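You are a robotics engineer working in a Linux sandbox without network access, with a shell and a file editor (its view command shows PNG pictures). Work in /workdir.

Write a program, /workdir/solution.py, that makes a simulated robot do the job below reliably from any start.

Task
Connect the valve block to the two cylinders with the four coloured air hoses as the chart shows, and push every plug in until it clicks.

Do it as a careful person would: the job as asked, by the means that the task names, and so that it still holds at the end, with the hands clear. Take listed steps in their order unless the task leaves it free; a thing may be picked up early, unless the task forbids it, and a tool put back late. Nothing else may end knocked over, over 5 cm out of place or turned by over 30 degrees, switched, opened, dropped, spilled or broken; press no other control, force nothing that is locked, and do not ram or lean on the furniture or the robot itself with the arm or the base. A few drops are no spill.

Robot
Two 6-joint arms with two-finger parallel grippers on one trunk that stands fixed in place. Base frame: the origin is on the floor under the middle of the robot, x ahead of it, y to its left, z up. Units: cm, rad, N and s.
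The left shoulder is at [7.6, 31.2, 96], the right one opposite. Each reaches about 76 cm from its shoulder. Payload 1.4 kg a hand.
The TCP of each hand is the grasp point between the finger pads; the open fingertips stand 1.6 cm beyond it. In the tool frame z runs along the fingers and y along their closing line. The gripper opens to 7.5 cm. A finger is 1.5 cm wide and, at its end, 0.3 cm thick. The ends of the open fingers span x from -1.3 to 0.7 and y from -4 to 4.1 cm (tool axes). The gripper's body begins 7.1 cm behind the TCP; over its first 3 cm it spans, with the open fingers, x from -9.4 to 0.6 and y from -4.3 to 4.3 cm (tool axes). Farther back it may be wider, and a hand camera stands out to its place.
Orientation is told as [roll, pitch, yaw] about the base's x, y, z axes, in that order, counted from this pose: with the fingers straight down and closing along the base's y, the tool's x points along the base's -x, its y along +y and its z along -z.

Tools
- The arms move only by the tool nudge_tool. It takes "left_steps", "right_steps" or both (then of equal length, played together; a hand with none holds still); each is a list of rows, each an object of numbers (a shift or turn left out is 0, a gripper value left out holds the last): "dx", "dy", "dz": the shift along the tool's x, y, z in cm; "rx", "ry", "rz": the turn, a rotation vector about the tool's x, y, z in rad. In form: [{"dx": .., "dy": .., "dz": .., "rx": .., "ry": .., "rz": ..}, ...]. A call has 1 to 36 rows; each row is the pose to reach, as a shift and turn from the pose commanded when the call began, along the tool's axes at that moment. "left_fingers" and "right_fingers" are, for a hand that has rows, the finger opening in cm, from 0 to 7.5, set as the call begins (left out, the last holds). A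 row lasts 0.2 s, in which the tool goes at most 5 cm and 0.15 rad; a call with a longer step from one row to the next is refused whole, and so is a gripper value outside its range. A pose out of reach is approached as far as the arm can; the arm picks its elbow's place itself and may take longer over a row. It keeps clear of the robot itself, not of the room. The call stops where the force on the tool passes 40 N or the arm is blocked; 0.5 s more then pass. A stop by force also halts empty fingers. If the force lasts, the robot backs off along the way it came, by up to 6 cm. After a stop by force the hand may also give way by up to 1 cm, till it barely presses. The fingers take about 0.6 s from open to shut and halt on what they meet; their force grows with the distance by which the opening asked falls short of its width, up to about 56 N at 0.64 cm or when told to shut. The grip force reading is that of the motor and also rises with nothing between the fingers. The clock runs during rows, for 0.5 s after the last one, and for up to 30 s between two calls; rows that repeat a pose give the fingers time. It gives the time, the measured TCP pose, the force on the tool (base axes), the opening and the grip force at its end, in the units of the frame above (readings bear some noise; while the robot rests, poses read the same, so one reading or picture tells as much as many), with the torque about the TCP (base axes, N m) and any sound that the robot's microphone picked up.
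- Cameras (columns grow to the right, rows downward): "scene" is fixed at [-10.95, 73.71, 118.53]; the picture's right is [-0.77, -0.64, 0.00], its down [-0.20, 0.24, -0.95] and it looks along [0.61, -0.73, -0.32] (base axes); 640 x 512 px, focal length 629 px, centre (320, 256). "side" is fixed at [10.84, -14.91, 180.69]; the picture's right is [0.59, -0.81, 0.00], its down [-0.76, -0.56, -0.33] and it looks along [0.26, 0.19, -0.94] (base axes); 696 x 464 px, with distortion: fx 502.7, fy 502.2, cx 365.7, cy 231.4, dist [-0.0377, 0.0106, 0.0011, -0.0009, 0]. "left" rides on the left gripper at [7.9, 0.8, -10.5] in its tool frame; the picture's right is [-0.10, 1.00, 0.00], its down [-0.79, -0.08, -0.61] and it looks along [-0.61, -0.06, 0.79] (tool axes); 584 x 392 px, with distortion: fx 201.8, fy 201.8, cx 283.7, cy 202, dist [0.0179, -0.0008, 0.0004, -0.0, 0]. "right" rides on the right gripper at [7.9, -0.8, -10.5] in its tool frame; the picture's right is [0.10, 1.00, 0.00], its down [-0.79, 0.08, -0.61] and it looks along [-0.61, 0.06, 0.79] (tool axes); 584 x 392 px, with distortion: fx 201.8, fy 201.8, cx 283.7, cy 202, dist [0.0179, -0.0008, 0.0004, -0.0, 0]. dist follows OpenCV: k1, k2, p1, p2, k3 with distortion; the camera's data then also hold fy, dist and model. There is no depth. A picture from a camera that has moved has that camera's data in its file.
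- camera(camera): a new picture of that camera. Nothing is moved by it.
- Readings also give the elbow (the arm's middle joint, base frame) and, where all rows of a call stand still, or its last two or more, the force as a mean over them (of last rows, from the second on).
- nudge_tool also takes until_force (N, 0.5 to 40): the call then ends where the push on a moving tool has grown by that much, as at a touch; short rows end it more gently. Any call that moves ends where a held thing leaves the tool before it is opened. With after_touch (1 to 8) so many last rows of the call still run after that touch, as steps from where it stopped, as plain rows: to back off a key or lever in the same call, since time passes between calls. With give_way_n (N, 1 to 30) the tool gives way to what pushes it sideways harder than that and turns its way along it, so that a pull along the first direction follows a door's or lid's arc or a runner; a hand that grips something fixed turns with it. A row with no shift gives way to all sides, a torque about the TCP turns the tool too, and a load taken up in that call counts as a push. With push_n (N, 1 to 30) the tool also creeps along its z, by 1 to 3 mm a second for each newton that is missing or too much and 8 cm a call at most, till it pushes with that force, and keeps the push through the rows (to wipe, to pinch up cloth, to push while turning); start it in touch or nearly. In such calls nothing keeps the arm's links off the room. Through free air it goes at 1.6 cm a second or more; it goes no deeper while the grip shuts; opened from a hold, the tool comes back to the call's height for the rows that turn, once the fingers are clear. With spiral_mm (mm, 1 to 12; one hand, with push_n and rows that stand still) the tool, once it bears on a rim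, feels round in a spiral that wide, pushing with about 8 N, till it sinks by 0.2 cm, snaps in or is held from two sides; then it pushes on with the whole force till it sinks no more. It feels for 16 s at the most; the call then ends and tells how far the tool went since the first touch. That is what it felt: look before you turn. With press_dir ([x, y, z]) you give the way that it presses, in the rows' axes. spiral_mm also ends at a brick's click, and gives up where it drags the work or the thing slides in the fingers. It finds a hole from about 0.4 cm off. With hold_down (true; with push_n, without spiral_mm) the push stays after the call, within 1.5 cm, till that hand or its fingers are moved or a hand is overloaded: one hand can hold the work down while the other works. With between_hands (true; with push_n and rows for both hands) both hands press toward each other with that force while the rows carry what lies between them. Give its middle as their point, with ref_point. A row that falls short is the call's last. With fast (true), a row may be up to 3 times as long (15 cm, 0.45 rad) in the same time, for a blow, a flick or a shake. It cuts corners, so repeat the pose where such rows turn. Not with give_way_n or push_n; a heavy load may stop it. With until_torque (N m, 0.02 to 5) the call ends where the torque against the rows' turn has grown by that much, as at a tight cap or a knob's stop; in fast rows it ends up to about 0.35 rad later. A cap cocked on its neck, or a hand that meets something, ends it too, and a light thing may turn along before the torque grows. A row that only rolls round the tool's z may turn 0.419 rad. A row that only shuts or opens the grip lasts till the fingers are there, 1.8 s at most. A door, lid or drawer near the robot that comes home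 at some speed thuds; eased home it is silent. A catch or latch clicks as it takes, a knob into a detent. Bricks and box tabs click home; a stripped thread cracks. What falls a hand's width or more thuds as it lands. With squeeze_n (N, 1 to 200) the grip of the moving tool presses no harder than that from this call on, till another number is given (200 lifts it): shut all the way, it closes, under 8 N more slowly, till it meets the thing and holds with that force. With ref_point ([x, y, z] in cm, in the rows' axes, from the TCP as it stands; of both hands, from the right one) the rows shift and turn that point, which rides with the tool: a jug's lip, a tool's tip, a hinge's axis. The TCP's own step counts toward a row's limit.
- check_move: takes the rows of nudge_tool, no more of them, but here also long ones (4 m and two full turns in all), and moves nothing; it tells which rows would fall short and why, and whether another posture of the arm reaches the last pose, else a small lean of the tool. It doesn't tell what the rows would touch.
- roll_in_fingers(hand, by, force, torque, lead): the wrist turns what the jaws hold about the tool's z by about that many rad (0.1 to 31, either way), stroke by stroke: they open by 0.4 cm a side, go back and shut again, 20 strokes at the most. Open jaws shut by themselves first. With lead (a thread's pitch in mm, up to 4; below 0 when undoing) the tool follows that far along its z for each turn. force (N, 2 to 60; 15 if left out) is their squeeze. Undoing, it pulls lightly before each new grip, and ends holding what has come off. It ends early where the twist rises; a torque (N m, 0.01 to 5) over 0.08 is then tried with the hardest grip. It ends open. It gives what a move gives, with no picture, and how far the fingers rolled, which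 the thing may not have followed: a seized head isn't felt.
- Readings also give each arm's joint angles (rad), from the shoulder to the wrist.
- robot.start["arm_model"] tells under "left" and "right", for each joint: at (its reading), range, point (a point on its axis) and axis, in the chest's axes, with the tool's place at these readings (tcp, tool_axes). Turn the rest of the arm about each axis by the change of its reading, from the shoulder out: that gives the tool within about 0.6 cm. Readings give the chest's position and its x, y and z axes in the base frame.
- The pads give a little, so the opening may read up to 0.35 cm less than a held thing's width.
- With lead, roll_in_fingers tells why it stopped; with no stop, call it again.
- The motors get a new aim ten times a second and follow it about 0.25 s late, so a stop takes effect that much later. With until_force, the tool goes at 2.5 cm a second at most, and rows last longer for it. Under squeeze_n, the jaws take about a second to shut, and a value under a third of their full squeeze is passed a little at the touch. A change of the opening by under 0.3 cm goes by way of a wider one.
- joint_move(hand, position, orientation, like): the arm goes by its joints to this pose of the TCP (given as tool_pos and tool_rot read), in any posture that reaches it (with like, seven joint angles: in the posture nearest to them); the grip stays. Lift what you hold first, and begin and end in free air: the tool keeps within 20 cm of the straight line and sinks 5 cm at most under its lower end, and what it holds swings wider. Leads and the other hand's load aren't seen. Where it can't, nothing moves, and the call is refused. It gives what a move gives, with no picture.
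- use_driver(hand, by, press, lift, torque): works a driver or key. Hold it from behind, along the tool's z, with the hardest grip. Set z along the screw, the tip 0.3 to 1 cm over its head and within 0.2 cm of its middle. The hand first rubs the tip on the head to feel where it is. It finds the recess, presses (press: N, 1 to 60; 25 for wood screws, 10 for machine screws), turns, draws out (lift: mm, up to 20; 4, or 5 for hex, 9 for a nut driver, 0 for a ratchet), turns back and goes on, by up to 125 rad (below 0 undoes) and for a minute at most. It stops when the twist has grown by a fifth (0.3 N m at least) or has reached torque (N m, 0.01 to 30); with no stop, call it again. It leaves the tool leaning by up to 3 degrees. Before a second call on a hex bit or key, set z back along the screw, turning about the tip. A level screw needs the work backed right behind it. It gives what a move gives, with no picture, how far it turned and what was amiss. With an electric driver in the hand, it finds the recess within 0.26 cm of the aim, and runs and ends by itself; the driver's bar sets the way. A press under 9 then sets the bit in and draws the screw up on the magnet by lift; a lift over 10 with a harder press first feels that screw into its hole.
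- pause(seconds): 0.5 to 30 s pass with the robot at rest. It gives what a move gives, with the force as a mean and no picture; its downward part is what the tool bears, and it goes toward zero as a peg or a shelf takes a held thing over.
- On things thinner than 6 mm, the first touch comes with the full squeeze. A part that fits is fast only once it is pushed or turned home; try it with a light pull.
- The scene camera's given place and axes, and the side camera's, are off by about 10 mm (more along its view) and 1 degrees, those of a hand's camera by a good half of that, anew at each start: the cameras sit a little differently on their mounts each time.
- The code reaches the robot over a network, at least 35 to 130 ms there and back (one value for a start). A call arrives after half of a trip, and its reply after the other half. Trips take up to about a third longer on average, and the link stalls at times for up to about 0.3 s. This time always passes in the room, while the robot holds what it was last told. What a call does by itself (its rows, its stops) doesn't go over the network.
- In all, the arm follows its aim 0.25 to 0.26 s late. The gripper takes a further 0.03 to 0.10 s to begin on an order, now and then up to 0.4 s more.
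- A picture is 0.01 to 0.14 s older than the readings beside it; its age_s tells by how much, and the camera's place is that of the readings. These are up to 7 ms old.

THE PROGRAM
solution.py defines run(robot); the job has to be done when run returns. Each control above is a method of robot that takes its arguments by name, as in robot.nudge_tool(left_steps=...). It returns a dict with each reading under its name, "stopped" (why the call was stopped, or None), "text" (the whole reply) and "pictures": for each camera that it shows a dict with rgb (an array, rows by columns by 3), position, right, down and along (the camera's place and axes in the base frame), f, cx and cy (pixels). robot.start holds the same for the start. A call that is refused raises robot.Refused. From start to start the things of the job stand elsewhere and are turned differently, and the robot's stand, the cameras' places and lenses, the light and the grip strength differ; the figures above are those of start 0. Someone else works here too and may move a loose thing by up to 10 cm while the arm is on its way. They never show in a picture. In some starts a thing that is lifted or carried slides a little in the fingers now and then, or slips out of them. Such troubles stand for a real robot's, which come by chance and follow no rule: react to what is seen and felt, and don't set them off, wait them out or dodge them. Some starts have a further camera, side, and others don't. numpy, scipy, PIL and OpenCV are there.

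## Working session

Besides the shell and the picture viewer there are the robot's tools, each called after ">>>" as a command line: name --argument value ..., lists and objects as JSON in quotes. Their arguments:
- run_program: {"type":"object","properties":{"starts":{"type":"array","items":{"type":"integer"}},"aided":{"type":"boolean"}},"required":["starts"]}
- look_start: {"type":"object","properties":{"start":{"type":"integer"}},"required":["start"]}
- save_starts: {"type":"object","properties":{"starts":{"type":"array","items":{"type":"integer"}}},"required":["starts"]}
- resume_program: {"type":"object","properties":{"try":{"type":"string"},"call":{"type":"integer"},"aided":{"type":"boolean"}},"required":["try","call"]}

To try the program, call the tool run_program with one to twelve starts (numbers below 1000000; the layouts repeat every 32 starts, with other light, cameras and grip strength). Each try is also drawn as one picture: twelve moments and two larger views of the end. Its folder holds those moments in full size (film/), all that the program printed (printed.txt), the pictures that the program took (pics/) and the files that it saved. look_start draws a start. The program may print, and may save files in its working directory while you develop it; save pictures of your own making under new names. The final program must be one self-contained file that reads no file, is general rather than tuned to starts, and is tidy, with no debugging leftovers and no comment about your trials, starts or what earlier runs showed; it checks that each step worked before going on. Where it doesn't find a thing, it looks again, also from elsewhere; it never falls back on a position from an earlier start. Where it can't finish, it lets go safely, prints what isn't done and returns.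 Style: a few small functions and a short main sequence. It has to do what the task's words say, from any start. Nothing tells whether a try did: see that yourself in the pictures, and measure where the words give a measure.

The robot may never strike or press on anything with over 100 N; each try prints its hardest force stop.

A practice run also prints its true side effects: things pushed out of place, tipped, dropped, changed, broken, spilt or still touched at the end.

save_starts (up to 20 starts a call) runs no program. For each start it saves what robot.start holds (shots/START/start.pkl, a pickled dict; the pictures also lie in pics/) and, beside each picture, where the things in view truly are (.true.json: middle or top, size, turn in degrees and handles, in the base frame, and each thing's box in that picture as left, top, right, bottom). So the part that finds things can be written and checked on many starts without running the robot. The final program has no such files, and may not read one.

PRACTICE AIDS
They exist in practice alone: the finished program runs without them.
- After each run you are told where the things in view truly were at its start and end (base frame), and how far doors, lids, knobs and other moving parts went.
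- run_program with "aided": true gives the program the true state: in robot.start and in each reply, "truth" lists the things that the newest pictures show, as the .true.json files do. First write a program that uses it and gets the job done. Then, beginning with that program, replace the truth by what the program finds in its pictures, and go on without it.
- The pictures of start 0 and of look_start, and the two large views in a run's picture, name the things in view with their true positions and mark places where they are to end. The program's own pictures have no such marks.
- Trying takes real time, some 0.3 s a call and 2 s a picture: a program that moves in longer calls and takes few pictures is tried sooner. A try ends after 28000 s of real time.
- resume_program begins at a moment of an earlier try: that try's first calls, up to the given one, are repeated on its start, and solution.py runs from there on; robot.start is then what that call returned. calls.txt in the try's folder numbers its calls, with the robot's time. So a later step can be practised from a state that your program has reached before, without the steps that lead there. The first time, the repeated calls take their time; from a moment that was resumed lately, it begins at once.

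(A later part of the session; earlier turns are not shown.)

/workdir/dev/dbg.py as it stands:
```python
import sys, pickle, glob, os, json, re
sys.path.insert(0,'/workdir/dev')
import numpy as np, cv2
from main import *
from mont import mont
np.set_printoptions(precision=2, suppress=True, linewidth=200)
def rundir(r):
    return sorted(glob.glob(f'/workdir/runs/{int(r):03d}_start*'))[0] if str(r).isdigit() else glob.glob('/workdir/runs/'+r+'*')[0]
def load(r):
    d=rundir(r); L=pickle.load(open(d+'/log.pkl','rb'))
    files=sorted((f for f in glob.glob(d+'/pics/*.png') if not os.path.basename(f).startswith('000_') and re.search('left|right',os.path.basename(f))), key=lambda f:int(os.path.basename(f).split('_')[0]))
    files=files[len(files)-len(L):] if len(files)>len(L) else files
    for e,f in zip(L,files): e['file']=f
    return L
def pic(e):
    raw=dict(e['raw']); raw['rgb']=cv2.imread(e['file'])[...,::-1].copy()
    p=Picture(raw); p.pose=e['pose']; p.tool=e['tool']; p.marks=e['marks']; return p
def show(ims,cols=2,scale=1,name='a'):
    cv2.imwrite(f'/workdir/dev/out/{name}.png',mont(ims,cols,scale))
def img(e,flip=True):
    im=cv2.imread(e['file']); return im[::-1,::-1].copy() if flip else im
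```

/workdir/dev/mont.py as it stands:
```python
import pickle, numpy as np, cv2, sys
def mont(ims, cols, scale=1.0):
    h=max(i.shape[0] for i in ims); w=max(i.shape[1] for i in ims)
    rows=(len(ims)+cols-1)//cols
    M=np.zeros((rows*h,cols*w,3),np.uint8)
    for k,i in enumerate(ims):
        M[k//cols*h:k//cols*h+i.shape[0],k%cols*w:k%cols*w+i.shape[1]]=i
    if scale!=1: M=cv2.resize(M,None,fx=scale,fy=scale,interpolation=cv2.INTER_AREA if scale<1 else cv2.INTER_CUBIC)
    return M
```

>>> run_program --starts '[10]' --aided true

```text
start 10: the program ran to its end; ended at 771 s after 494 calls; force stops 0; side effects: none; picture: runs/019_start10/film.png
truly, at the start (base frame, cm): red air hose middle [42.2, -37.1, 74.4]; red plug middle [54.2, -39.8, 74.9], turned -27.0 degrees; red plug middle [51.3, -45.3, 74.9], turned -27.0 degrees; yellow air hose middle [31.7, 22.8, 74.4]; yellow plug middle [43.2, 27.1, 74.9], turned 8.0 degrees; yellow plug middle [43.9, 20.9, 74.9], turned 7.0 degrees; blue air hose middle [42.3, -27.4, 74.4]; blue plug middle [54.5, -27.7, 74.9], turned -17.0 degrees; blue plug middle [52.9, -33.7, 74.9], turned -14.0 degrees; green air hose middle [38.5, 42.1, 74.4]; green plug middle [50.2, 38.5, 74.9], turned -32.0 degrees; green plug middle [47.0, 33.2, 74.9], turned -30.0 degrees
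truly, at the end (base frame, cm): red air hose middle [35.2, 7.8, 76.7]; red plug middle [46.9, 11.2, 78.5], turned 66.0 degrees; red plug middle [46.9, 4.3, 78.5], turned -68.0 degrees; yellow air hose middle [36.4, -10.4, 76.3]; yellow plug middle [46.9, 0.1, 78.5], turned 59.0 degrees; yellow plug middle [46.9, -20.8, 78.5], turned 70.0 degrees; blue air hose middle [36.2, 6.4, 76.7]; blue plug middle [46.8, 16.8, 78.5], turned 48.0 degrees; blue plug middle [46.9, -4.1, 78.5], turned -79.0 degrees; green air hose middle [34.9, -10.6, 76.6]; green plug middle [46.9, -8.3, 78.5], turned 68.0 degrees; green plug middle [34.9, 1.0, 75.1], turned -65.0 degrees
seated ['2', 'D', '3', 'A', '4', '1', 'B']
real 710
```

```bash
cd /workdir; grep -v "refind\|free_plugs" runs/019_start10/trace.txt | cut -c1-210 | head -230
```

```text
 15    19 calibrate left -> None [46.77 -1.75  0.    0.16] [-1.08  0.69  2.33  1.2   4.33] [-0.18  0.63  0.47]
 32    43 calibrate right -> None [47.88 -2.92 -0.01 -0.1 ] [-1.16  0.89 -0.37  2.01 -2.68] [-0.07  0.2   0.96]
 37    52  locate  yellow -> [<-4.7 22.8 0.67 y7 p1> <-5.3 29.0 0.56 y6 p1>] 
 37    52  plan_insertion  yellow [<-4.7 22.8 0.67 y7 p1> <-5.3 29.0 0.56 y6 p1>] -> Plan(left <-5.3 29.0 0.56 y6 p1> lean 0.65 turn False back 0.5 2) 
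 46    60   measure_held left yellow True -> pic20/7 held [ 0.42 -0.02 -0.6 ] pitch 0.3 score 0.58 w 1.9
 46    60  take  yellow Plan(left <-5.3 29.0 0.56 y6 p1> lean 0.65 turn False back 0.5 2) -> True 
 48    74  carry left <-7.9 2.1 6.00 y0 p0> -5.90 -> True 
 50    75    measure_held left yellow -> pic21/19 held [ 0.5  -0.03 -0.63] pitch 0.3 score 0.65 w 1.9
 50    75   tip_in_port left yellow 2 -> [-2.67 -0.05  0.32]  TRUE (42.4,0.1,78.8 t90) (40.6,-13.5,74.9 t90)
 52    77    measure_held left yellow -> pic22/19 held [ 0.53 -0.03 -0.63] pitch 0.4 score 0.65 w 1.9
 52    77   tip_in_port left yellow 2 -> [-1.59 -0.09 -0.06]  TRUE (43.5,0.1,78.5 t90) (40.6,-13.5,74.9 t90)
 55    82   push <-2.6 2.1 4.50 y0 p0> 5 -> False [-2.1 -0.9  1.6]
 56    82    measure_held left yellow -> pic23/21 held [ 0.5  -0.03 -0.63] pitch 0.3 score 0.62 w 1.9
 56    82   tip_in_port left yellow 2 -> [ 0.76 -0.05 -0.05]  TRUE (45.9,0.1,78.5 t90) (40.8,-13.6,74.9 t90)
 57    87    !! ['plug_in'] None snap
 57    87   push <-2.0 2.0 4.45 y0 p0> 22 -> True [ 2.9 -2.9 -1.1]
 57    87  plug_in  yellow left 2 -> True 
 59    90  let_go left -> None 
 61    92  locate  yellow -> [<-7.5 -11.4 0.67 y-37 p-0>] 
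 61    92  plan_insertion  yellow [<-7.5 -11.4 0.67 y-37 p-0>] -> Plan(right <-7.5 -11.4 0.67 y-37 p-0> lean 0.65 turn False back 0.5 D) 
 71   106   measure_held right yellow True -> pic28/7 held [-0.09 -0.   -0.69] pitch 0.3 score 0.58 w 1.93
 71   106  take  yellow Plan(right <-7.5 -11.4 0.67 y-37 p-0> lean 0.65 turn False back 0.5 D) -> True 
 72   110  carry right <-7.9 -18.8 6.00 y0 p0> None -> True 
 74   112    measure_held right yellow -> pic29/13 held [-0.29 -0.01 -0.63] pitch 0.4 score 0.65 w 1.93
 74   112   tip_in_port right yellow D -> [-2.71  0.02  0.03]  TRUE (46.9,0.1,78.5 t90) (42.8,-20.8,78.4 t90)
 76   113    measure_held right yellow -> pic30/12 held [-0.38 -0.01 -0.6 ] pitch 0.3 score 0.57 w 1.93
 76   113   tip_in_port right yellow D -> [-1.74  0.03  0.02]  TRUE (46.9,0.1,78.5 t90) (43.9,-20.7,78.3 t90)
 79   119   push <-2.6 -18.8 4.50 y0 p0> 5 -> False [-3.4  1.8  0.4]
 80   119    measure_held right yellow -> pic31/12 held [-0.38 -0.01 -0.61] pitch 0.2 score 0.58 w 1.93
 80   119   tip_in_port right yellow D -> [-0.35 -0.   -0.78]  TRUE (46.9,0.1,78.5 t90) (45.3,-20.8,77.7 t87)
 81   122   push <-6.0 -18.8 3.72 y0 p0> 0 -> False [ 1.   0.3 -0.1]
 83   124    measure_held right yellow -> pic32/13 held [-0.43 -0.01 -0.59] pitch 0.2 score 0.58 w 1.93
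 83   124   tip_in_port right yellow D -> [-2.49 -0.05  0.12]  TRUE (46.9,0.1,78.5 t90) (43.2,-20.8,78.4 t90)
 85   125    measure_held right yellow -> pic33/13 held [-0.41 -0.01 -0.6 ] pitch 0.3 score 0.52 w 1.93
 85   125   tip_in_port right yellow D -> [-1.7   0.18  0.34]  TRUE (46.9,0.1,78.5 t90) (44.0,-20.6,78.6 t90)
 88   131   push <-2.6 -18.8 4.50 y0 p0> 5 -> False [-6.2 -0.6  8. ]
 89   131    measure_held right yellow -> pic34/13 held [-0.4  -0.01 -0.61] pitch 0.2 score 0.56 w 1.93
 89   131   tip_in_port right yellow D -> [-0.2  -0.09  0.04]  TRUE (46.9,0.1,78.5 t90) (45.4,-20.9,78.5 t87)
 90   134   push <-6.0 -18.9 4.54 y0 p0> 0 -> False [ 2.2 -0.3 -1.4]
 92   135    measure_held right yellow -> pic35/13 held [-0.31 -0.01 -0.63] pitch 0.4 score 0.60 w 1.93
 92   135   tip_in_port right yellow D -> [-2.45  0.02 -0.18]  TRUE (46.9,0.1,78.5 t90) (43.1,-20.7,78.2 t90)
 94   136    measure_held right yellow -> pic36/14 held [-0.32 -0.01 -0.62] pitch 0.5 score 0.54 w 1.93
 94   136   tip_in_port right yellow D -> [-1.46  0.01  0.42]  TRUE (46.9,0.1,78.5 t90) (44.1,-20.7,78.7 t90)
 97   142   push <-2.6 -18.8 4.45 y0 p0> 5 -> False [-5.1 -0.3  2. ]
 98   142    measure_held right yellow -> pic37/12 held [-0.36 -0.   -0.62] pitch 0.5 score 0.58 w 1.93
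 98   142   tip_in_port right yellow D -> [-0.34 -0.04 -0.63]  TRUE (46.9,0.1,78.5 t90) (45.3,-20.8,77.8 t87)
 99   145   push <-6.0 -18.8 3.87 y0 p0> 0 -> False [ 2.1  0.  -0.8]
101   146    measure_held right yellow -> pic38/13 held [-0.31 -0.01 -0.63] pitch 0.6 score 0.63 w 1.93
101   146   tip_in_port right yellow D -> [-2.43 -0.13 -0.03]  TRUE (46.9,0.1,78.5 t90) (43.2,-20.9,78.3 t90)
103   148    measure_held right yellow -> pic39/13 held [-0.15  0.   -0.67] pitch 0.8 score 0.51 w 1.93
103   148   tip_in_port right yellow D -> [-1.41  0.2   0.4 ]  TRUE (46.9,0.1,78.5 t90) (44.0,-20.6,78.7 t90)
106   154   push <-2.6 -18.8 4.45 y0 p0> 5 -> False [-3.  -0.1 -0.1]
107   154    measure_held right yellow -> pic40/12 held [-0.36 -0.   -0.61] pitch 0.8 score 0.57 w 1.93
107   154   tip_in_port right yellow D -> [-0.34 -0.06 -0.51]  TRUE (46.9,0.1,78.5 t90) (45.3,-20.8,77.9 t87)
108   157   push <-6.0 -18.9 3.99 y0 p0> 0 -> False [ 1.1  0.  -1.5]
110   158    measure_held right yellow -> pic41/14 held [-0.27 -0.   -0.64] pitch 0.9 score 0.62 w 1.93
110   158   tip_in_port right yellow D -> [-2.54 -0.19 -0.17]  TRUE (46.9,0.1,78.5 t90) (43.0,-21.0,78.2 t89)
112   159    measure_held right yellow -> pic42/14 held [-0.29 -0.   -0.63] pitch 1.0 score 0.52 w 1.93
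112   159   tip_in_port right yellow D -> [-1.4   0.04  0.46]  TRUE (46.9,0.1,78.5 t90) (44.2,-20.7,78.8 t90)
115   165   push <-2.6 -18.8 4.45 y0 p0> 5 -> False [ 0.2  0.8 -0.9]
116   165    measure_held right yellow -> pic43/12 held [-0.28 -0.01 -0.63] pitch 1.1 score 0.60 w 1.93
116   165   tip_in_port right yellow D -> [-0.26  0.01 -0.64]  TRUE (46.9,0.1,78.5 t90) (45.3,-20.8,77.8 t86)
117   168   push <-6.0 -18.8 3.86 y0 p0> 0 -> False [ 1.3  0.5 -0.5]
119   169    measure_held right yellow -> pic44/14 held [-0.24 -0.   -0.64] pitch 1.2 score 0.63 w 1.93
119   169   tip_in_port right yellow D -> [-2.48 -0.01 -0.09]  TRUE (46.9,0.1,78.5 t90) (43.0,-20.8,78.3 t89)
121   171    measure_held right yellow -> pic45/13 held [-0.38 -0.01 -0.6 ] pitch 1.1 score 0.55 w 1.93
121   171   tip_in_port right yellow D -> [-1.74  0.18  0.27]  TRUE (46.9,0.1,78.5 t90) (43.9,-20.6,78.5 t89)
124   177   push <-2.6 -18.8 4.45 y0 p0> 5 -> False [-2.3 -0.9 -0.5]
125   177    measure_held right yellow -> pic46/12 held [-0.38 -0.01 -0.6 ] pitch 1.1 score 0.60 w 1.93
125   177   tip_in_port right yellow D -> [-0.37  0.03 -0.73]  TRUE (46.9,0.1,78.5 t90) (45.3,-20.7,77.7 t86)
126   180   push <-6.0 -18.8 3.77 y0 p0> 0 -> False [ 1.1  0.6 -1.3]
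128   181    measure_held right yellow -> pic47/13 held [-0.27 -0.01 -0.63] pitch 1.3 score 0.59 w 1.93
128   181   tip_in_port right yellow D -> [-2.37 -0.03 -0.16]  TRUE (46.9,0.1,78.5 t90) (43.2,-20.8,78.2 t89)
130   182    measure_held right yellow -> pic48/13 held [-0.3  -0.01 -0.62] pitch 1.3 score 0.56 w 1.93
130   182   tip_in_port right yellow D -> [-1.46  0.08  0.3 ]  TRUE (46.9,0.1,78.5 t90) (44.1,-20.7,78.6 t90)
133   188   push <-2.6 -18.8 4.45 y0 p0> 5 -> False [-2.7 -0.8  0.5]
134   188    measure_held right yellow -> pic49/12 held [-0.34 -0.01 -0.61] pitch 1.4 score 0.62 w 1.93
134   188   tip_in_port right yellow D -> [-0.34 -0.03 -0.61]  TRUE (46.9,0.1,78.5 t90) (45.3,-20.8,77.8 t86)
135   192   push <-6.0 -18.8 3.89 y0 p0> 0 -> False [ 2.1  0.  -1. ]
137   193    measure_held right yellow -> pic50/14 held [-0.26 -0.01 -0.63] pitch 1.5 score 0.63 w 1.93
137   193   tip_in_port right yellow D -> [-2.49 -0.16 -0.1 ]  TRUE (46.9,0.1,78.5 t90) (43.1,-20.9,78.2 t89)
139   194    measure_held right yellow -> pic51/13 held [-0.38 -0.02 -0.59] pitch 1.5 score 0.57 w 1.93
139   194   tip_in_port right yellow D -> [-1.62  0.07  0.39]  TRUE (46.9,0.1,78.5 t90) (44.1,-20.7,78.7 t89)
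142   200   push <-2.6 -18.8 4.45 y0 p0> 5 -> False [-6.7  0.1  1.5]
143   200    measure_held right yellow -> pic52/12 held [-0.33 -0.02 -0.6 ] pitch 1.7 score 0.63 w 1.93
143   200   tip_in_port right yellow D -> [-0.32  0.02 -0.7 ]  TRUE (46.9,0.1,78.5 t90) (45.3,-20.7,77.7 t86)
144   204   push <-6.0 -18.8 3.80 y0 p0> 0 -> False [ 2.3 -0.2 -1.3]
146   204    measure_held right yellow -> pic53/13 held [-0.3  -0.01 -0.61] pitch 1.8 score 0.64 w 1.93
146   204   tip_in_port right yellow D -> [-2.46 -0.05 -0.07]  TRUE (46.9,0.1,78.5 t90) (43.1,-20.8,78.3 t88)
148   206    measure_held right yellow -> pic54/13 held [-0.5  -0.03 -0.55] pitch 1.6 score 0.55 w 1.93
148   206   tip_in_port right yellow D -> [-1.71  0.12  0.46]  TRUE (46.9,0.1,78.5 t90) (44.1,-20.6,78.7 t89)
151   212   push <-2.6 -18.8 4.45 y0 p0> 5 -> False [-6.6 -1.8  2.7]
152   212    measure_held right yellow -> pic55/12 held [-0.32 -0.02 -0.6 ] pitch 1.9 score 0.63 w 1.93
152   212   tip_in_port right yellow D -> [-0.3   0.01 -0.73]  TRUE (46.9,0.1,78.5 t90) (45.3,-20.7,77.7 t86)
153   215   push <-6.0 -18.8 3.77 y0 p0> 0 -> False [ 4.2  0.1 -2.8]
155   216    measure_held right yellow -> pic56/13 held [-0.29 -0.02 -0.6 ] pitch 2.1 score 0.59 w 1.93
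155   216   tip_in_port right yellow D -> [-2.54 -0.08 -0.13]  TRUE (46.9,0.1,78.5 t90) (43.0,-20.8,78.2 t88)
157   218    measure_held right yellow -> pic57/13 held [-0.4  -0.02 -0.57] pitch 2.0 score 0.52 w 1.93
157   218   tip_in_port right yellow D -> [-1.52  0.19  0.42]  TRUE (46.9,0.1,78.5 t90) (44.2,-20.5,78.7 t89)
160   224   push <-2.6 -18.8 4.45 y0 p0> 5 -> False [-1.4  0.8  2.7]
161   224    measure_held right yellow -> pic58/12 held [-0.34 -0.02 -0.59] pitch 2.2 score 0.58 w 1.93
161   224   tip_in_port right yellow D -> [-0.33 -0.   -0.77]  TRUE (46.9,0.1,78.5 t90) (45.3,-20.7,77.6 t86)
162   227   push <-6.0 -18.8 3.73 y0 p0> 0 -> False [ 1.4  0.4 -1.3]
164   228    measure_held right yellow -> pic59/13 held [-0.29 -0.02 -0.6 ] pitch 2.4 score 0.58 w 1.93
164   228   tip_in_port right yellow D -> [-2.66 -0.03 -0.19]  TRUE (46.9,0.1,78.5 t90) (42.9,-20.8,78.1 t88)
166   230    measure_held right yellow -> pic60/13 held [-0.11 -0.   -0.65] pitch 2.5 score 0.52 w 1.93
166   230   tip_in_port right yellow D -> [-1.22  0.17  0.49]  TRUE (46.9,0.1,78.5 t90) (44.2,-20.6,78.8 t89)
169   236   push <-2.6 -18.8 4.45 y0 p0> 5 -> False [-7.5  0.9  2.2]
170   236    measure_held right yellow -> pic61/12 held [-0.31 -0.02 -0.59] pitch 2.6 score 0.58 w 1.93
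170   236   tip_in_port right yellow D -> [-0.29  0.04 -0.51]  TRUE (46.9,0.1,78.5 t90) (45.3,-20.7,77.9 t85)
171   239   push <-6.0 -18.8 3.99 y0 p0> 0 -> False [-0.3  0.5  0.2]
173   240    measure_held right yellow -> pic62/13 held [-0.3  -0.02 -0.59] pitch 2.7 score 0.63 w 1.93
173   240   tip_in_port right yellow D -> [-2.49  0.06  0.02]  TRUE (46.9,0.1,78.5 t90) (43.1,-20.7,78.3 t88)
175   241    measure_held right yellow -> pic63/13 held [-0.41 -0.03 -0.56] pitch 2.6 score 0.53 w 1.93
175   241   tip_in_port right yellow D -> [-1.58  0.11  0.38]  TRUE (46.9,0.1,78.5 t90) (44.1,-20.6,78.6 t88)
178   247   push <-2.6 -18.8 4.45 y0 p0> 5 -> False [-8.4 -0.8  1.9]
179   247    measure_held right yellow -> pic64/12 held [-0.31 -0.02 -0.59] pitch 2.8 score 0.64 w 1.93
179   247   tip_in_port right yellow D -> [-0.3  -0.14 -0.84]  TRUE (46.9,0.1,78.5 t90) (45.3,-20.9,77.6 t84)
180   250   push <-6.0 -18.9 3.66 y0 p0> 0 -> False [ 1.8  0.2 -1.6]
180   250  plug_in  yellow right D -> False 
180   250   rest_place  yellow right <-0.5 0.0 0.70 y180 p-37> -> <-8.0 -8.0 1.10 y0 p0> 
181   254   carry right <-8.0 -8.0 4.10 y0 p0> None -> True 
184   258   let_go right -> None 
184   258  lay_down  yellow right <-0.5 0.0 0.70 y180 p-37> -> None 
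186   260  locate  yellow -> [<-6.5 -8.6 0.66 y-34 p2>] 
186   260  plan_insertion  yellow [<-6.5 -8.6 0.66 y-34 p2>] -> Plan(right <-6.5 -8.6 0.66 y-34 p2> lean 0.65 turn False back 0.5 D) 
195   270   measure_held right yellow True -> pic69/9 held [ 0.04  0.01 -0.55] pitch 0.4 score 0.49 w 1.93
195   270  take  yellow Plan(right <-6.5 -8.6 0.66 y-34 p2> lean 0.65 turn False back 0.5 D) -> True 
196   273  carry right <-7.9 -18.8 6.00 y0 p0> None -> True 
198   275    measure_held right yellow -> pic70/13 held [-0.06  0.02 -0.53] pitch 0.5 score 0.59 w 1.93
198   275   tip_in_port right yellow D -> [-2.96 -0.05 -0.27]  TRUE (46.9,0.1,78.5 t90) (42.4,-20.9,78.2 t89)
200   277    measure_held right yellow -> pic71/12 held [-0.26  0.02 -0.46] pitch 0.4 score 0.56 w 1.93
200   277   tip_in_port right yellow D -> [-1.62 -0.06  0.19]  TRUE (46.9,0.1,78.5 t90) (44.0,-20.9,78.5 t90)
203   283   push <-2.6 -18.8 4.50 y0 p0> 5 -> False [-6.8  0.5  7.1]
204   283    measure_held right yellow -> pic72/13 held [-0.02  0.02 -0.55] pitch 0.5 score 0.59 w 1.93
204   283   tip_in_port right yellow D -> [ 0.09 -0.03 -0.06]  TRUE (46.9,0.1,78.5 t90) (45.4,-20.8,78.5 t88)
205   286   push <-6.0 -18.8 4.44 y0 p0> 0 -> False [ 2.9  0.7 -0.5]
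207   287    measure_held right yellow -> pic73/13 held [-0.22  0.02 -0.48] pitch 0.5 score 0.55 w 1.93
207   287   tip_in_port right yellow D -> [-2.55 -0.07  0.24]  TRUE (46.9,0.1,78.5 t90) (43.0,-20.9,78.6 t90)
209   288    measure_held right yellow -> pic74/13 held [-0.21  0.02 -0.48] pitch 0.5 score 0.49 w 1.93
209   288   tip_in_port right yellow D -> [-1.58 -0.09  0.56]  TRUE (46.9,0.1,78.5 t90) (44.0,-20.9,78.9 t90)
212   294   push <-2.6 -18.8 4.60 y0 p0> 5 -> False [-0.2  0.  -0.9]
213   294    measure_held right yellow -> pic75/14 held [-0.05  0.02 -0.53] pitch 0.6 score 0.65 w 1.93
213   294   tip_in_port right yellow D -> [ 0.91 -0.03  0.07]  TRUE (46.9,0.1,78.5 t90) (46.3,-20.8,78.5 t89)
214   300    !! ['plug_in'] None snap
214   300   push <-2.0 -18.8 4.57 y0 p0> 22 -> True [-2.6  1.  -0.1]
214   300  plug_in  yellow right D -> True 
216   302  let_go right -> None 
216   302 connect  yellow -> None 
218   304  locate  blue -> [<6.0 -25.5 0.43 y-17 p1> <4.3 -31.6 0.41 y-16 p1>] 
218   304  plan_insertion  blue [<6.0 -25.5 0.43 y-17 p1> <4.3 -31.6 0.41 y-16 p1>] -> None 
218   304  plan_move  blue [<6.0 -25.5 0.43 y-17 p1> <4.3 -31.6 0.41 y-16 p1>] -> Plan(right <4.3 -31.6 0.41 y-16 p1> lean 0.00 turn False back 0.1 None) 
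221   309  take  blue Plan(right <4.3 -31.6 0.41 y-16 p1> lean 0.00 turn False back 0.1 None) -> False 
223   311  locate  blue -> [<6.1 -25.6 0.45 y-17 p2> <4.4 -31.6 0.52 y-15 p1>] 
223   311  plan_insertion  blue [<6.1 -25.6 0.45 y-17 p2> <4.4 -31.6 0.52 y-15 p1>] -> Plan(right <4.4 -31.6 0.52 y-15 p1> lean 0.65 turn False back 0.5 3) 
226   316  take  blue Plan(right <4.4 -31.6 0.52 y-15 p1> lean 0.65 turn False back 0.5 3) -> False 
228   318  locate  blue -> [<6.1 -25.4 0.36 y-17 p1> <4.4 -31.4 0.37 y-15 p1>] 
228   318  plan_insertion  blue [<6.1 -25.4 0.36 y-17 p1> <4.4 -31.4 0.37 y-15 p1>] -> None 
228   318  plan_move  blue [<6.1 -25.4 0.36 y-17 p1> <4.4 -31.4 0.37 y-15 p1>] -> Plan(right <4.4 -31.4 0.37 y-15 p1> lean 0.00 turn False back 0.1 None) 
231   324  take  blue Plan(right <4.4 -31.4 0.37 y-15 p1> lean 0.00 turn False back 0.1 None) -> False 
233   326  locate  blue -> [<6.1 -25.6 0.45 y-17 p1> <4.4 -31.6 0.47 y-15 p2>] 
233   326  plan_insertion  blue [<6.1 -25.6 0.45 y-17 p1> <4.4 -31.6 0.47 y-15 p2>] -> Plan(right <4.4 -31.6 0.47 y-15 p2> lean 0.75 turn False back 0.5 3) 
236   331  take  blue Plan(right <4.4 -31.6 0.47 y-15 p2> lean 0.75 turn False back 0.5 3) -> False 
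238   333  locate  blue -> [<6.1 -25.5 0.44 y-17 p2> <4.4 -31.6 0.47 y-15 p1>] 
238   333  plan_insertion  blue [<6.1 -25.5 0.44 y-17 p2> <4.4 -31.6 0.47 y-15 p1>] -> Plan(right <4.4 -31.6 0.47 y-15 p1> lean 0.75 turn False back 0.5 3) 
247   343   measure_held right blue True -> pic88/0 held [ 0.17  0.05 -0.82] pitch -5.6 score 0.68 w 1.89
247   343  take  blue Plan(right <4.4 -31.6 0.47 y-15 p1> lean 0.75 turn False back 0.5 3) -> True 
249   357  carry right <-7.9 -2.1 6.00 y0 p0> 5.90 -> True 
251   358    measure_held right blue -> pic89/18 held [ 0.11  0.03 -0.81] pitch -5.5 score 0.66 w 1.89
251   358   tip_in_port right blue 3 -> [-2.7  -0.03  0.22]  TRUE (40.4,9.1,74.9 t90) (42.4,-4.2,78.7 t90)
253   360    measure_held right blue -> pic90/16 held [ 0.15  0.04 -0.82] pitch -5.5 score 0.66 w 1.89
253   360   tip_in_port right blue 3 -> [-1.45  0.33  0.03]  TRUE (40.4,9.1,74.9 t90) (43.6,-3.8,78.5 t90)
256   365   push <-2.6 -2.1 4.50 y0 p0> 5 -> False [-2.3 -3.2 -0.5]
257   365    measure_held right blue -> pic91/17 held [ 0.17  0.04 -0.82] pitch -5.4 score 0.68 w 1.89
257   365   tip_in_port right blue 3 -> [ 0.98  0.03 -0.01]  TRUE (40.6,9.1,74.9 t90) (46.0,-4.1,78.5 t89)
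258   370    !! ['plug_in'] None snap
258   370   push <-2.0 -2.1 4.49 y0 p0> 22 -> True [2.3 0.6 0.2]
258   370  plug_in  blue right 3 -> True 
260   373  let_go right -> None 
262   376  locate  blue -> [<-7.6 11.0 0.58 y37 p-0>] 
262   376  plan_insertion  blue [<-7.6 11.0 0.58 y37 p-0>] -> Plan(left <-7.6 11.0 0.58 y37 p-0> lean 0.65 turn False back 0.5 A) 
272   390   measure_held left blue True -> pic96/5 held [ 0.26 -0.04 -0.64] pitch -1.0 score 0.45 w 1.88
272   390  take  blue Plan(left <-7.6 11.0 0.58 y37 p-0> lean 0.65 turn False back 0.5 A) -> True 
273   394  carry left <-7.9 18.8 6.00 y0 p0> None -> True 
275   395    measure_held left blue -> pic97/12 held [ 0.04 -0.02 -0.65] pitch -4.6 score 0.43 w 1.9
275   395   tip_in_port left blue A -> [-3.19  0.07 -0.43]  TRUE (42.4,16.9,78.3 t90) (46.9,-4.1,78.5 t90)
277   397    measure_held left blue -> pic98/13 held [-0.1  -0.03 -0.61] pitch -4.7 score 0.50 w 1.9
277   397   tip_in_port left blue A -> [-1.77 -0.17  0.24]  TRUE (43.9,16.6,78.8 t94) (46.9,-4.1,78.5 t90)
280   403   push <-2.6 18.8 4.50 y0 p0> 5 -> False [ 1.1 -0.8  0.1]
281   403    measure_held left blue -> pic99/13 held [-0.01 -0.03 -0.64] pitch -4.7 score 0.46 w 1.9
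281   403   tip_in_port left blue A -> [ 0.4   0.02 -0.26]  TRUE (46.0,16.8,78.4 t93) (46.9,-4.1,78.5 t90)
282   406   push <-6.0 18.8 4.24 y0 p0> 0 -> False [ 1.7 -1.5 -2. ]
284   407    measure_held left blue -> pic100/12 held [-0.56 -0.05 -0.48] pitch -6.6 score 0.44 w 1.9
284   407   tip_in_port left blue A -> [-3.43  0.17 -0.28]  TRUE (42.8,17.0,78.3 t94) (46.9,-4.1,78.5 t90)
286   409    measure_held left blue -> pic101/13 held [-0.06 -0.03 -0.62] pitch -4.7 score 0.46 w 1.9
286   409   tip_in_port left blue A -> [-1.03 -0.01  0.64]  TRUE (44.6,16.8,79.1 t97) (46.9,-4.1,78.5 t90)
289   416   push <-2.6 18.8 4.50 y0 p0> 5 -> False [-4.4  1.2  3.7]
290   416    measure_held left blue -> pic102/12 held [-0.4  -0.06 -0.49] pitch -4.7 score 0.46 w 1.9
290   416   tip_in_port left blue A -> [-0.07 -0.05 -0.15]  TRUE (45.9,16.8,78.3 t93) (46.9,-4.1,78.5 t90)
291   419   push <-6.0 18.7 4.35 y0 p0> 0 -> False [ 2.  -1.3 -1.1]
293   420    measure_held left blue -> pic103/13 held [-0.54 -0.04 -0.44] pitch -4.7 score 0.47 w 1.9
293   420   tip_in_port left blue A -> [-2.91  0.11  0.02]  TRUE (43.3,16.9,78.4 t94) (46.9,-4.1,78.5 t90)
295   421    measure_held left blue -> pic104/14 held [-0.49 -0.04 -0.46] pitch -4.6 score 0.44 w 1.9
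295   421   tip_in_port left blue A -> [-1.7  -0.11  0.39]  TRUE (44.4,16.7,78.8 t95) (46.9,-4.1,78.5 t90)
298   427   push <-2.6 18.8 4.55 y0 p0> 5 -> False [-4.1 -0.2  4.5]
299   427    measure_held left blue -> pic105/13 held [ 0.15 -0.03 -0.67] pitch -3.4 score 0.47 w 1.9
299   427   tip_in_port left blue A -> [ 0.8  -0.05 -0.19]  TRUE (46.2,16.8,78.4 t93) (46.9,-4.1,78.5 t90)
300   432   push <-2.0 18.8 4.31 y0 p0> 22 -> False [-0.6 -0.2 -2.1]
301   438    !! ['plug_in'] None snap
301   438   push <-2.0 18.8 4.31 y0 p0> 25 -> True [ 1.1 -0.6  0.6]
301   438  plug_in  blue left A -> True 
303   441  let_go left -> None 
303   441 connect  blue -> None 
305   444  locate  green -> [<1.8 41.0 0.46 y-33 p2> <-1.5 35.6 0.37 y-33 p2>] 
305   444  plan_insertion  green [<1.8 41.0 0.46 y-33 p2> <-1.5 35.6 0.37 y-33 p2>] -> None 
305   444  plan_move  green [<1.8 41.0 0.46 y-33 p2> <-1.5 35.6 0.37 y-33 p2>] -> Plan(left <1.8 41.0 0.46 y-33 p2> lean 0.00 turn False back 0.1 None) 
308   448  take  green Plan(left <1.8 41.0 0.46 y-33 p2> lean 0.00 turn False back 0.1 None) -> False 
310   450  locate  green -> [<1.9 40.9 0.38 y-34 p2> <-1.4 35.5 0.28 y-32 p1>] 
310   450  plan_insertion  green [<1.9 40.9 0.38 y-34 p2> <-1.4 35.5 0.28 y-32 p1>] -> None 
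310   450  plan_move  green [<1.9 40.9 0.38 y-34 p2> <-1.4 35.5 0.28 y-32 p1>] -> Plan(left <1.9 40.9 0.38 y-34 p2> lean 0.00 turn False back 0.1 None) 
313   455  take  green Plan(left <1.9 40.9 0.38 y-34 p2> lean 0.00 turn False back 0.1 None) -> False 
315   457  locate  green -> [<1.8 41.1 0.43 y-33 p2> <-1.5 35.6 0.29 y-31 p2>] 
315   457  plan_insertion  green [<1.8 41.1 0.43 y-33 p2> <-1.5 35.6 0.29 y-31 p2>] -> None 
315   457  plan_move  green [<1.8 41.1 0.43 y-33 p2> <-1.5 35.6 0.29 y-31 p2>] -> Plan(left <1.8 41.1 0.43 y-33 p2> lean 0.00 turn False back 0.1 None) 
318   462  take  green Plan(left <1.8 41.1 0.43 y-33 p2> lean 0.00 turn False back 0.1 None) -> False 
320   464  locate  green -> [<1.9 41.0 0.38 y-33 p2> <-1.4 35.6 0.33 y-32 p2>] 
320   464  plan_insertion  green [<1.9 41.0 0.38 y-33 p2> <-1.4 35.6 0.33 y-32 p2>] -> None 
320   464  plan_move  green [<1.9 41.0 0.38 y-33 p2> <-1.4 35.6 0.33 y-32 p2>] -> Plan(left <1.9 41.0 0.38 y-33 p2> lean 0.00 turn False back 0.1 None) 
323   469  take  green Plan(left <1.9 41.0 0.38 y-33 p2> lean 0.00 turn False back 0.1 None) -> False 
325   471  locate  green -> [<-1.5 35.6 0.31 y-31 p2> <1.8 41.0 0.36 y-33 p2>] 
```

View /workdir/runs/019_start10/film.png

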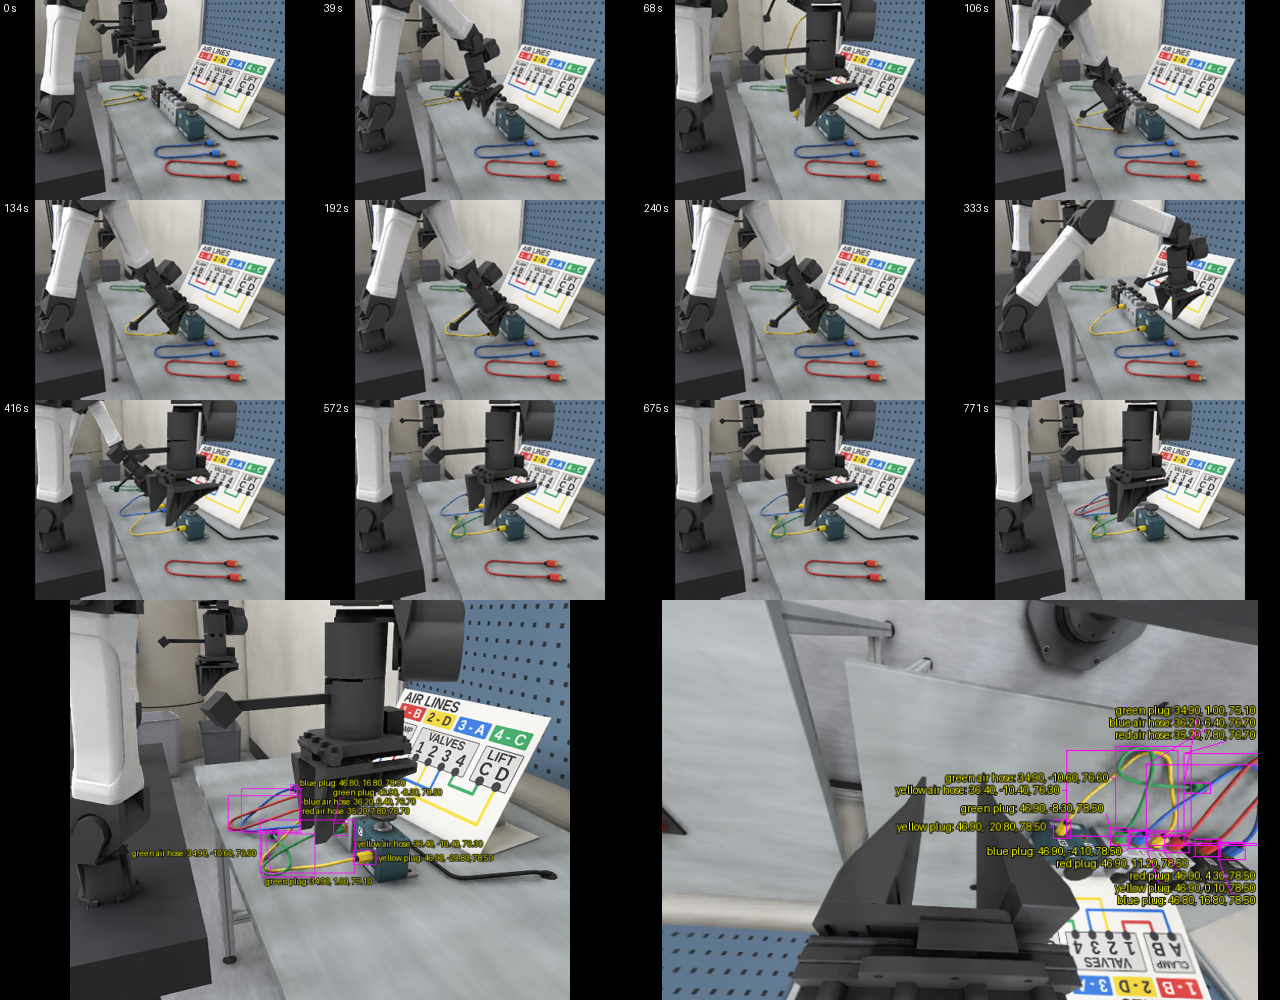

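```bash
cd /workdir; grep -v "refind\|free_plugs\|measure_held" runs/019_start10/trace.txt | awk '$1>=325' | cut -c1-190; grep refind runs/019_start10/trace.txt | cut -c1-150 | head -50
```

```text
325   471  locate  green -> [<-1.5 35.6 0.31 y-31 p2> <1.8 41.0 0.36 y-33 p2>] 
325   471  plan_insertion  green [<-1.5 35.6 0.31 y-31 p2> <1.8 41.0 0.36 y-33 p2>] -> None 
325   471  plan_move  green [<-1.5 35.6 0.31 y-31 p2> <1.8 41.0 0.36 y-33 p2>] -> Plan(left <1.8 41.0 0.36 y-33 p2> lean 0.00 turn False back 0.1 None) 
328   475  take  green Plan(left <1.8 41.0 0.36 y-33 p2> lean 0.00 turn False back 0.1 None) -> False 
330   477  locate  green -> [<-1.3 35.6 0.33 y-33 p2> <1.9 41.0 0.55 y-34 p2>] 
330   477  plan_insertion  green [<-1.3 35.6 0.33 y-33 p2> <1.9 41.0 0.55 y-34 p2>] -> Plan(left <1.9 41.0 0.55 y-34 p2> lean 0.65 turn False back 0.5 4) 
333   482  take  green Plan(left <1.9 41.0 0.55 y-34 p2> lean 0.65 turn False back 0.5 4) -> False 
335   484  locate  green -> [<1.8 40.9 0.55 y-33 p2> <-1.4 35.5 0.32 y-34 p2>] 
335   484  plan_insertion  green [<1.8 40.9 0.55 y-33 p2> <-1.4 35.5 0.32 y-34 p2>] -> Plan(left <1.8 40.9 0.55 y-33 p2> lean 0.65 turn False back 0.5 4) 
344   493  take  green Plan(left <1.8 40.9 0.55 y-33 p2> lean 0.65 turn False back 0.5 4) -> True 
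347   510  carry left <-7.9 -6.3 6.00 y0 p0> -14.30 -> True 
349   512   tip_in_port left green 4 -> [-2.94 -0.12  0.6 ]  TRUE (42.0,-8.3,79.2 t91) (35.5,-0.2,75.0 t82)
351   513   tip_in_port left green 4 -> [-1.62 -0.11 -0.02]  TRUE (43.3,-8.3,78.5 t91) (35.4,0.4,75.0 t82)
354   519   push <-2.6 -6.3 4.50 y0 p0> 5 -> False [ 2.6 -5.2 -0.5]
355   519   tip_in_port left green 4 -> [ 0.98 -0.07 -0.12]  TRUE (45.9,-8.3,78.5 t90) (35.0,1.0,75.2 t79)
356   524    !! ['plug_in'] None snap
356   524   push <-2.0 -6.4 4.38 y0 p0> 22 -> True [-2.8  3.8  0.3]
356   524  plug_in  green left 4 -> True 
358   527  let_go left -> None 
387   583  locate  green -> [] 
387   583  plan_insertion  green [] -> None 
387   583  plan_move  green [] -> None 
413   633  locate  green -> [] 
413   633  plan_insertion  green [] -> None 
413   633  plan_move  green [] -> None 
439   681  locate  green -> [] 
439   681  plan_insertion  green [] -> None 
439   681  plan_move  green [] -> None 
439   681 connect  green -> None 
441   685  locate  red -> [<5.7 -37.5 0.52 y-29 p1> <2.9 -43.1 0.38 y-28 p2>] 
441   685  plan_insertion  red [<5.7 -37.5 0.52 y-29 p1> <2.9 -43.1 0.38 y-28 p2>] -> Plan(right <5.7 -37.5 0.52 y-29 p1> lean 0.65 turn False back 0.5 B) 
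444   689  take  red Plan(right <5.7 -37.5 0.52 y-29 p1> lean 0.65 turn False back 0.5 B) -> False 
446   691  locate  red -> [<2.8 -43.2 0.47 y-27 p2> <5.8 -37.7 0.34 y-29 p2>] 
446   691  plan_insertion  red [<2.8 -43.2 0.47 y-27 p2> <5.8 -37.7 0.34 y-29 p2>] -> Plan(right <2.8 -43.2 0.47 y-27 p2> lean 0.75 turn False back 0.5 1) 
455   700  take  red Plan(right <2.8 -43.2 0.47 y-27 p2> lean 0.75 turn False back 0.5 1) -> True 
458   716  carry right <-7.9 6.3 6.00 y0 p0> 14.30 -> True 
460   717   tip_in_port right red 1 -> [-2.75  0.07  0.6 ]  TRUE (41.7,10.3,75.0 t85) (42.4,4.3,79.1 t91)
462   718   tip_in_port right red 1 -> [-1.65  0.13 -0.12]  TRUE (42.2,10.5,74.9 t88) (43.4,4.3,78.4 t90)
465   724   push <-2.6 6.3 4.50 y0 p0> 5 -> False [-2.6 -1.  -1.2]
466   724   tip_in_port right red 1 -> [ 0.82  0.05 -0.02]  TRUE (44.0,11.5,74.9 t90) (46.0,4.3,78.5 t91)
467   729    !! ['plug_in'] None snap
467   729   push <-2.0 6.4 4.48 y0 p0> 22 -> True [ 0.6 -1.1 -0.7]
467   729  plug_in  red right 1 -> True 
469   732  let_go right -> None 
472   739  locate  red -> [<-3.9 13.8 0.68 y14 p0>] 
472   739  plan_insertion  red [<-3.9 13.8 0.68 y14 p0>] -> Plan(left <-3.9 13.8 0.68 y14 p0> lean 0.65 turn False back 0.5 B) 
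481   748  take  red Plan(left <-3.9 13.8 0.68 y14 p0> lean 0.65 turn False back 0.5 B) -> True 
482   751  carry left <-7.9 13.2 6.00 y0 p0> None -> True 
484   752   tip_in_port left red B -> [-3.22 -0.06 -0.12]  TRUE (42.1,11.2,78.4 t89) (46.9,4.3,78.5 t91)
486   754   tip_in_port left red B -> [-1.42 -0.13  0.06]  TRUE (43.8,11.1,78.6 t90) (46.9,4.3,78.5 t91)
489   759   push <-2.6 13.2 4.50 y0 p0> 5 -> False [-2.   1.9  1.1]
490   759   tip_in_port left red B -> [0.6  0.02 0.01]  TRUE (45.8,11.2,78.5 t89) (46.9,4.3,78.5 t91)
491   765    !! ['plug_in'] None snap
491   765   push <-2.0 13.2 4.51 y0 p0> 22 -> True [ 2.9 -1.1 -1.9]
491   765  plug_in  red left B -> True 
493   768  let_go left -> None 
493   768 connect  red -> None 
 39    54   refind pic17/12 yellow <-5.3 29.0 0.56 y6 p1> -> <-5.1 29.1 0.54 y6 p1> 
 41    56   refind pic18/8 yellow <-5.1 29.1 0.54 y6 p1> -> <-5.4 29.1 0.79 y6 p1> 
 43    57   refind pic19/7 yellow <-5.4 29.1 0.79 y6 p1> -> <-5.3 29.1 0.84 y7 p2> 
 64   101   refind pic25/13 yellow <-7.5 -11.4 0.67 y-37 p-0> -> <-7.2 -11.5 0.49 y-38 p0> 
 66   102   refind pic26/12 yellow <-7.2 -11.5 0.49 y-38 p0> -> <-7.3 -11.4 0.76 y-38 p1> 
 68   103   refind pic27/9 yellow <-7.3 -11.4 0.76 y-38 p1> -> <-7.4 -11.4 0.81 y-38 p1> 
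188   264   refind pic66/14 yellow <-6.5 -8.6 0.66 y-34 p2> -> <-6.3 -8.9 0.57 y-33 p1> 
190   266   refind pic67/9 yellow <-6.3 -8.9 0.57 y-33 p1> -> <-6.4 -8.8 0.77 y-33 p2> 
192   267   refind pic68/8 yellow <-6.4 -8.8 0.77 y-33 p2> -> <-6.4 -8.8 0.80 y-34 p2> 
220   308   refind pic77/3 blue <4.3 -31.6 0.41 y-16 p1> -> <4.6 -31.6 0.11 y-17 p4> 
225   315   refind pic79/1 blue <4.4 -31.6 0.52 y-15 p1> -> <4.4 -31.6 0.37 y-16 p0> 
230   322   refind pic81/3 blue <4.4 -31.4 0.37 y-15 p1> -> <4.5 -31.6 0.18 y-17 p4> 
235   329   refind pic83/0 blue <4.4 -31.6 0.47 y-15 p2> -> <4.5 -31.5 0.38 y-16 p0> 
240   337   refind pic85/0 blue <4.4 -31.6 0.47 y-15 p1> -> <4.4 -31.6 0.46 y-16 p0> 
242   338   refind pic86/0 blue <4.4 -31.6 0.46 y-16 p0> -> <4.3 -31.6 0.63 y-16 p-0> 
244   339   refind pic87/0 blue <4.3 -31.6 0.63 y-16 p-0> -> <4.2 -31.6 0.77 y-16 p0> 
265   384   refind pic93/11 blue <-7.6 11.0 0.58 y37 p-0> -> <-7.5 11.0 0.58 y38 p-0> 
267   386   refind pic94/10 blue <-7.5 11.0 0.58 y38 p-0> -> <-7.6 10.9 0.73 y38 p0> 
269   387   refind pic95/9 blue <-7.6 10.9 0.73 y38 p0> -> <-7.6 11.0 0.69 y38 p-1> 
307   447   refind pic107/4 green <1.8 41.0 0.46 y-33 p2> -> <1.9 40.8 0.19 y-30 p4> 
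312   454   refind pic109/2 green <1.9 40.9 0.38 y-34 p2> -> <1.9 40.6 0.25 y-30 p4> 
317   460   refind pic111/4 green <1.8 41.1 0.43 y-33 p2> -> <1.9 40.7 0.06 y-31 p4> 
322   467   refind pic113/3 green <1.9 41.0 0.38 y-33 p2> -> <1.9 40.6 0.13 y-30 p4> 
327   474   refind pic115/3 green <1.8 41.0 0.36 y-33 p2> -> <1.9 40.6 0.13 y-31 p3> 
332   480   refind pic117/7 green <1.9 41.0 0.55 y-34 p2> -> <2.0 40.7 0.47 y-31 p0> 
337   488   refind pic119/7 green <1.8 40.9 0.55 y-33 p2> -> <2.0 40.8 0.48 y-31 p1> 
339   489   refind pic120/2 green <2.0 40.8 0.48 y-31 p1> -> <2.0 40.5 0.53 y-32 p2> 
341   490   refind pic121/1 green <2.0 40.5 0.53 y-32 p2> -> <2.1 40.4 0.46 y-32 p-4> 
443   688   refind pic158/0 red <5.7 -37.5 0.52 y-29 p1> -> <5.8 -37.6 0.38 y-28 p1> 
448   694   refind pic160/0 red <2.8 -43.2 0.47 y-27 p2> -> <2.8 -43.2 0.53 y-28 p1> 
450   696   refind pic161/0 red <2.8 -43.2 0.53 y-28 p1> -> <2.6 -43.0 0.74 y-28 p1> 
452   697   refind pic162/0 red <2.6 -43.0 0.74 y-28 p1> -> <2.5 -43.0 0.83 y-28 p0> 
474   742   refind pic168/8 red <-3.9 13.8 0.68 y14 p0> -> <-3.7 13.9 0.61 y13 p0> 
476   744   refind pic169/8 red <-3.7 13.9 0.61 y13 p0> -> <-3.9 13.8 0.82 y13 p1> 
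478   745   refind pic170/7 red <-3.9 13.8 0.82 y13 p1> -> <-3.8 13.8 0.77 y14 p2> 
```

```bash
cd /workdir/dev; grep "free_plugs" ../runs/019_start10/trace.txt | awk '$1>=358 && $1<390' | cut -c1-150; python3 - <<'E'
from dbg import *
L=load(19)
print(len(L),[ (k,e['n']) for k,e in enumerate(L) if 340<e['n']<390])
show([img(L[k]) for k in (123,125,126,127,128,129)],2)
E
```

```text
361   534   free_plugs  pic126/13 green -> [] 
363   537   free_plugs  pic127/13 green -> [] 
366   543   free_plugs  pic128/13 green -> [] 
369   548   free_plugs  pic129/14 green -> [] 
371   552   free_plugs  pic130/12 green -> [] 
374   559   free_plugs  pic131/4 green -> [] 
377   565   free_plugs  pic132/6 green -> [] 
379   568   free_plugs  pic133/14 green -> [] 
382   574   free_plugs  pic134/10 green -> [] 
385   579   free_plugs  pic135/12 green -> [<-12.6 3.2 0.58 y93 p-8>] 
387   583   free_plugs  pic136/15 green -> [] 
389   585   free_plugs  pic137/13 green -> [] 
175 [(121, 341), (122, 344), (123, 349), (124, 351), (125, 355), (126, 361), (127, 363), (128, 366), (129, 369), (130, 371), (131, 374), (132, 377), (133, 379), (134, 382), (135, 385), (136, 387), (137, 389)]
```

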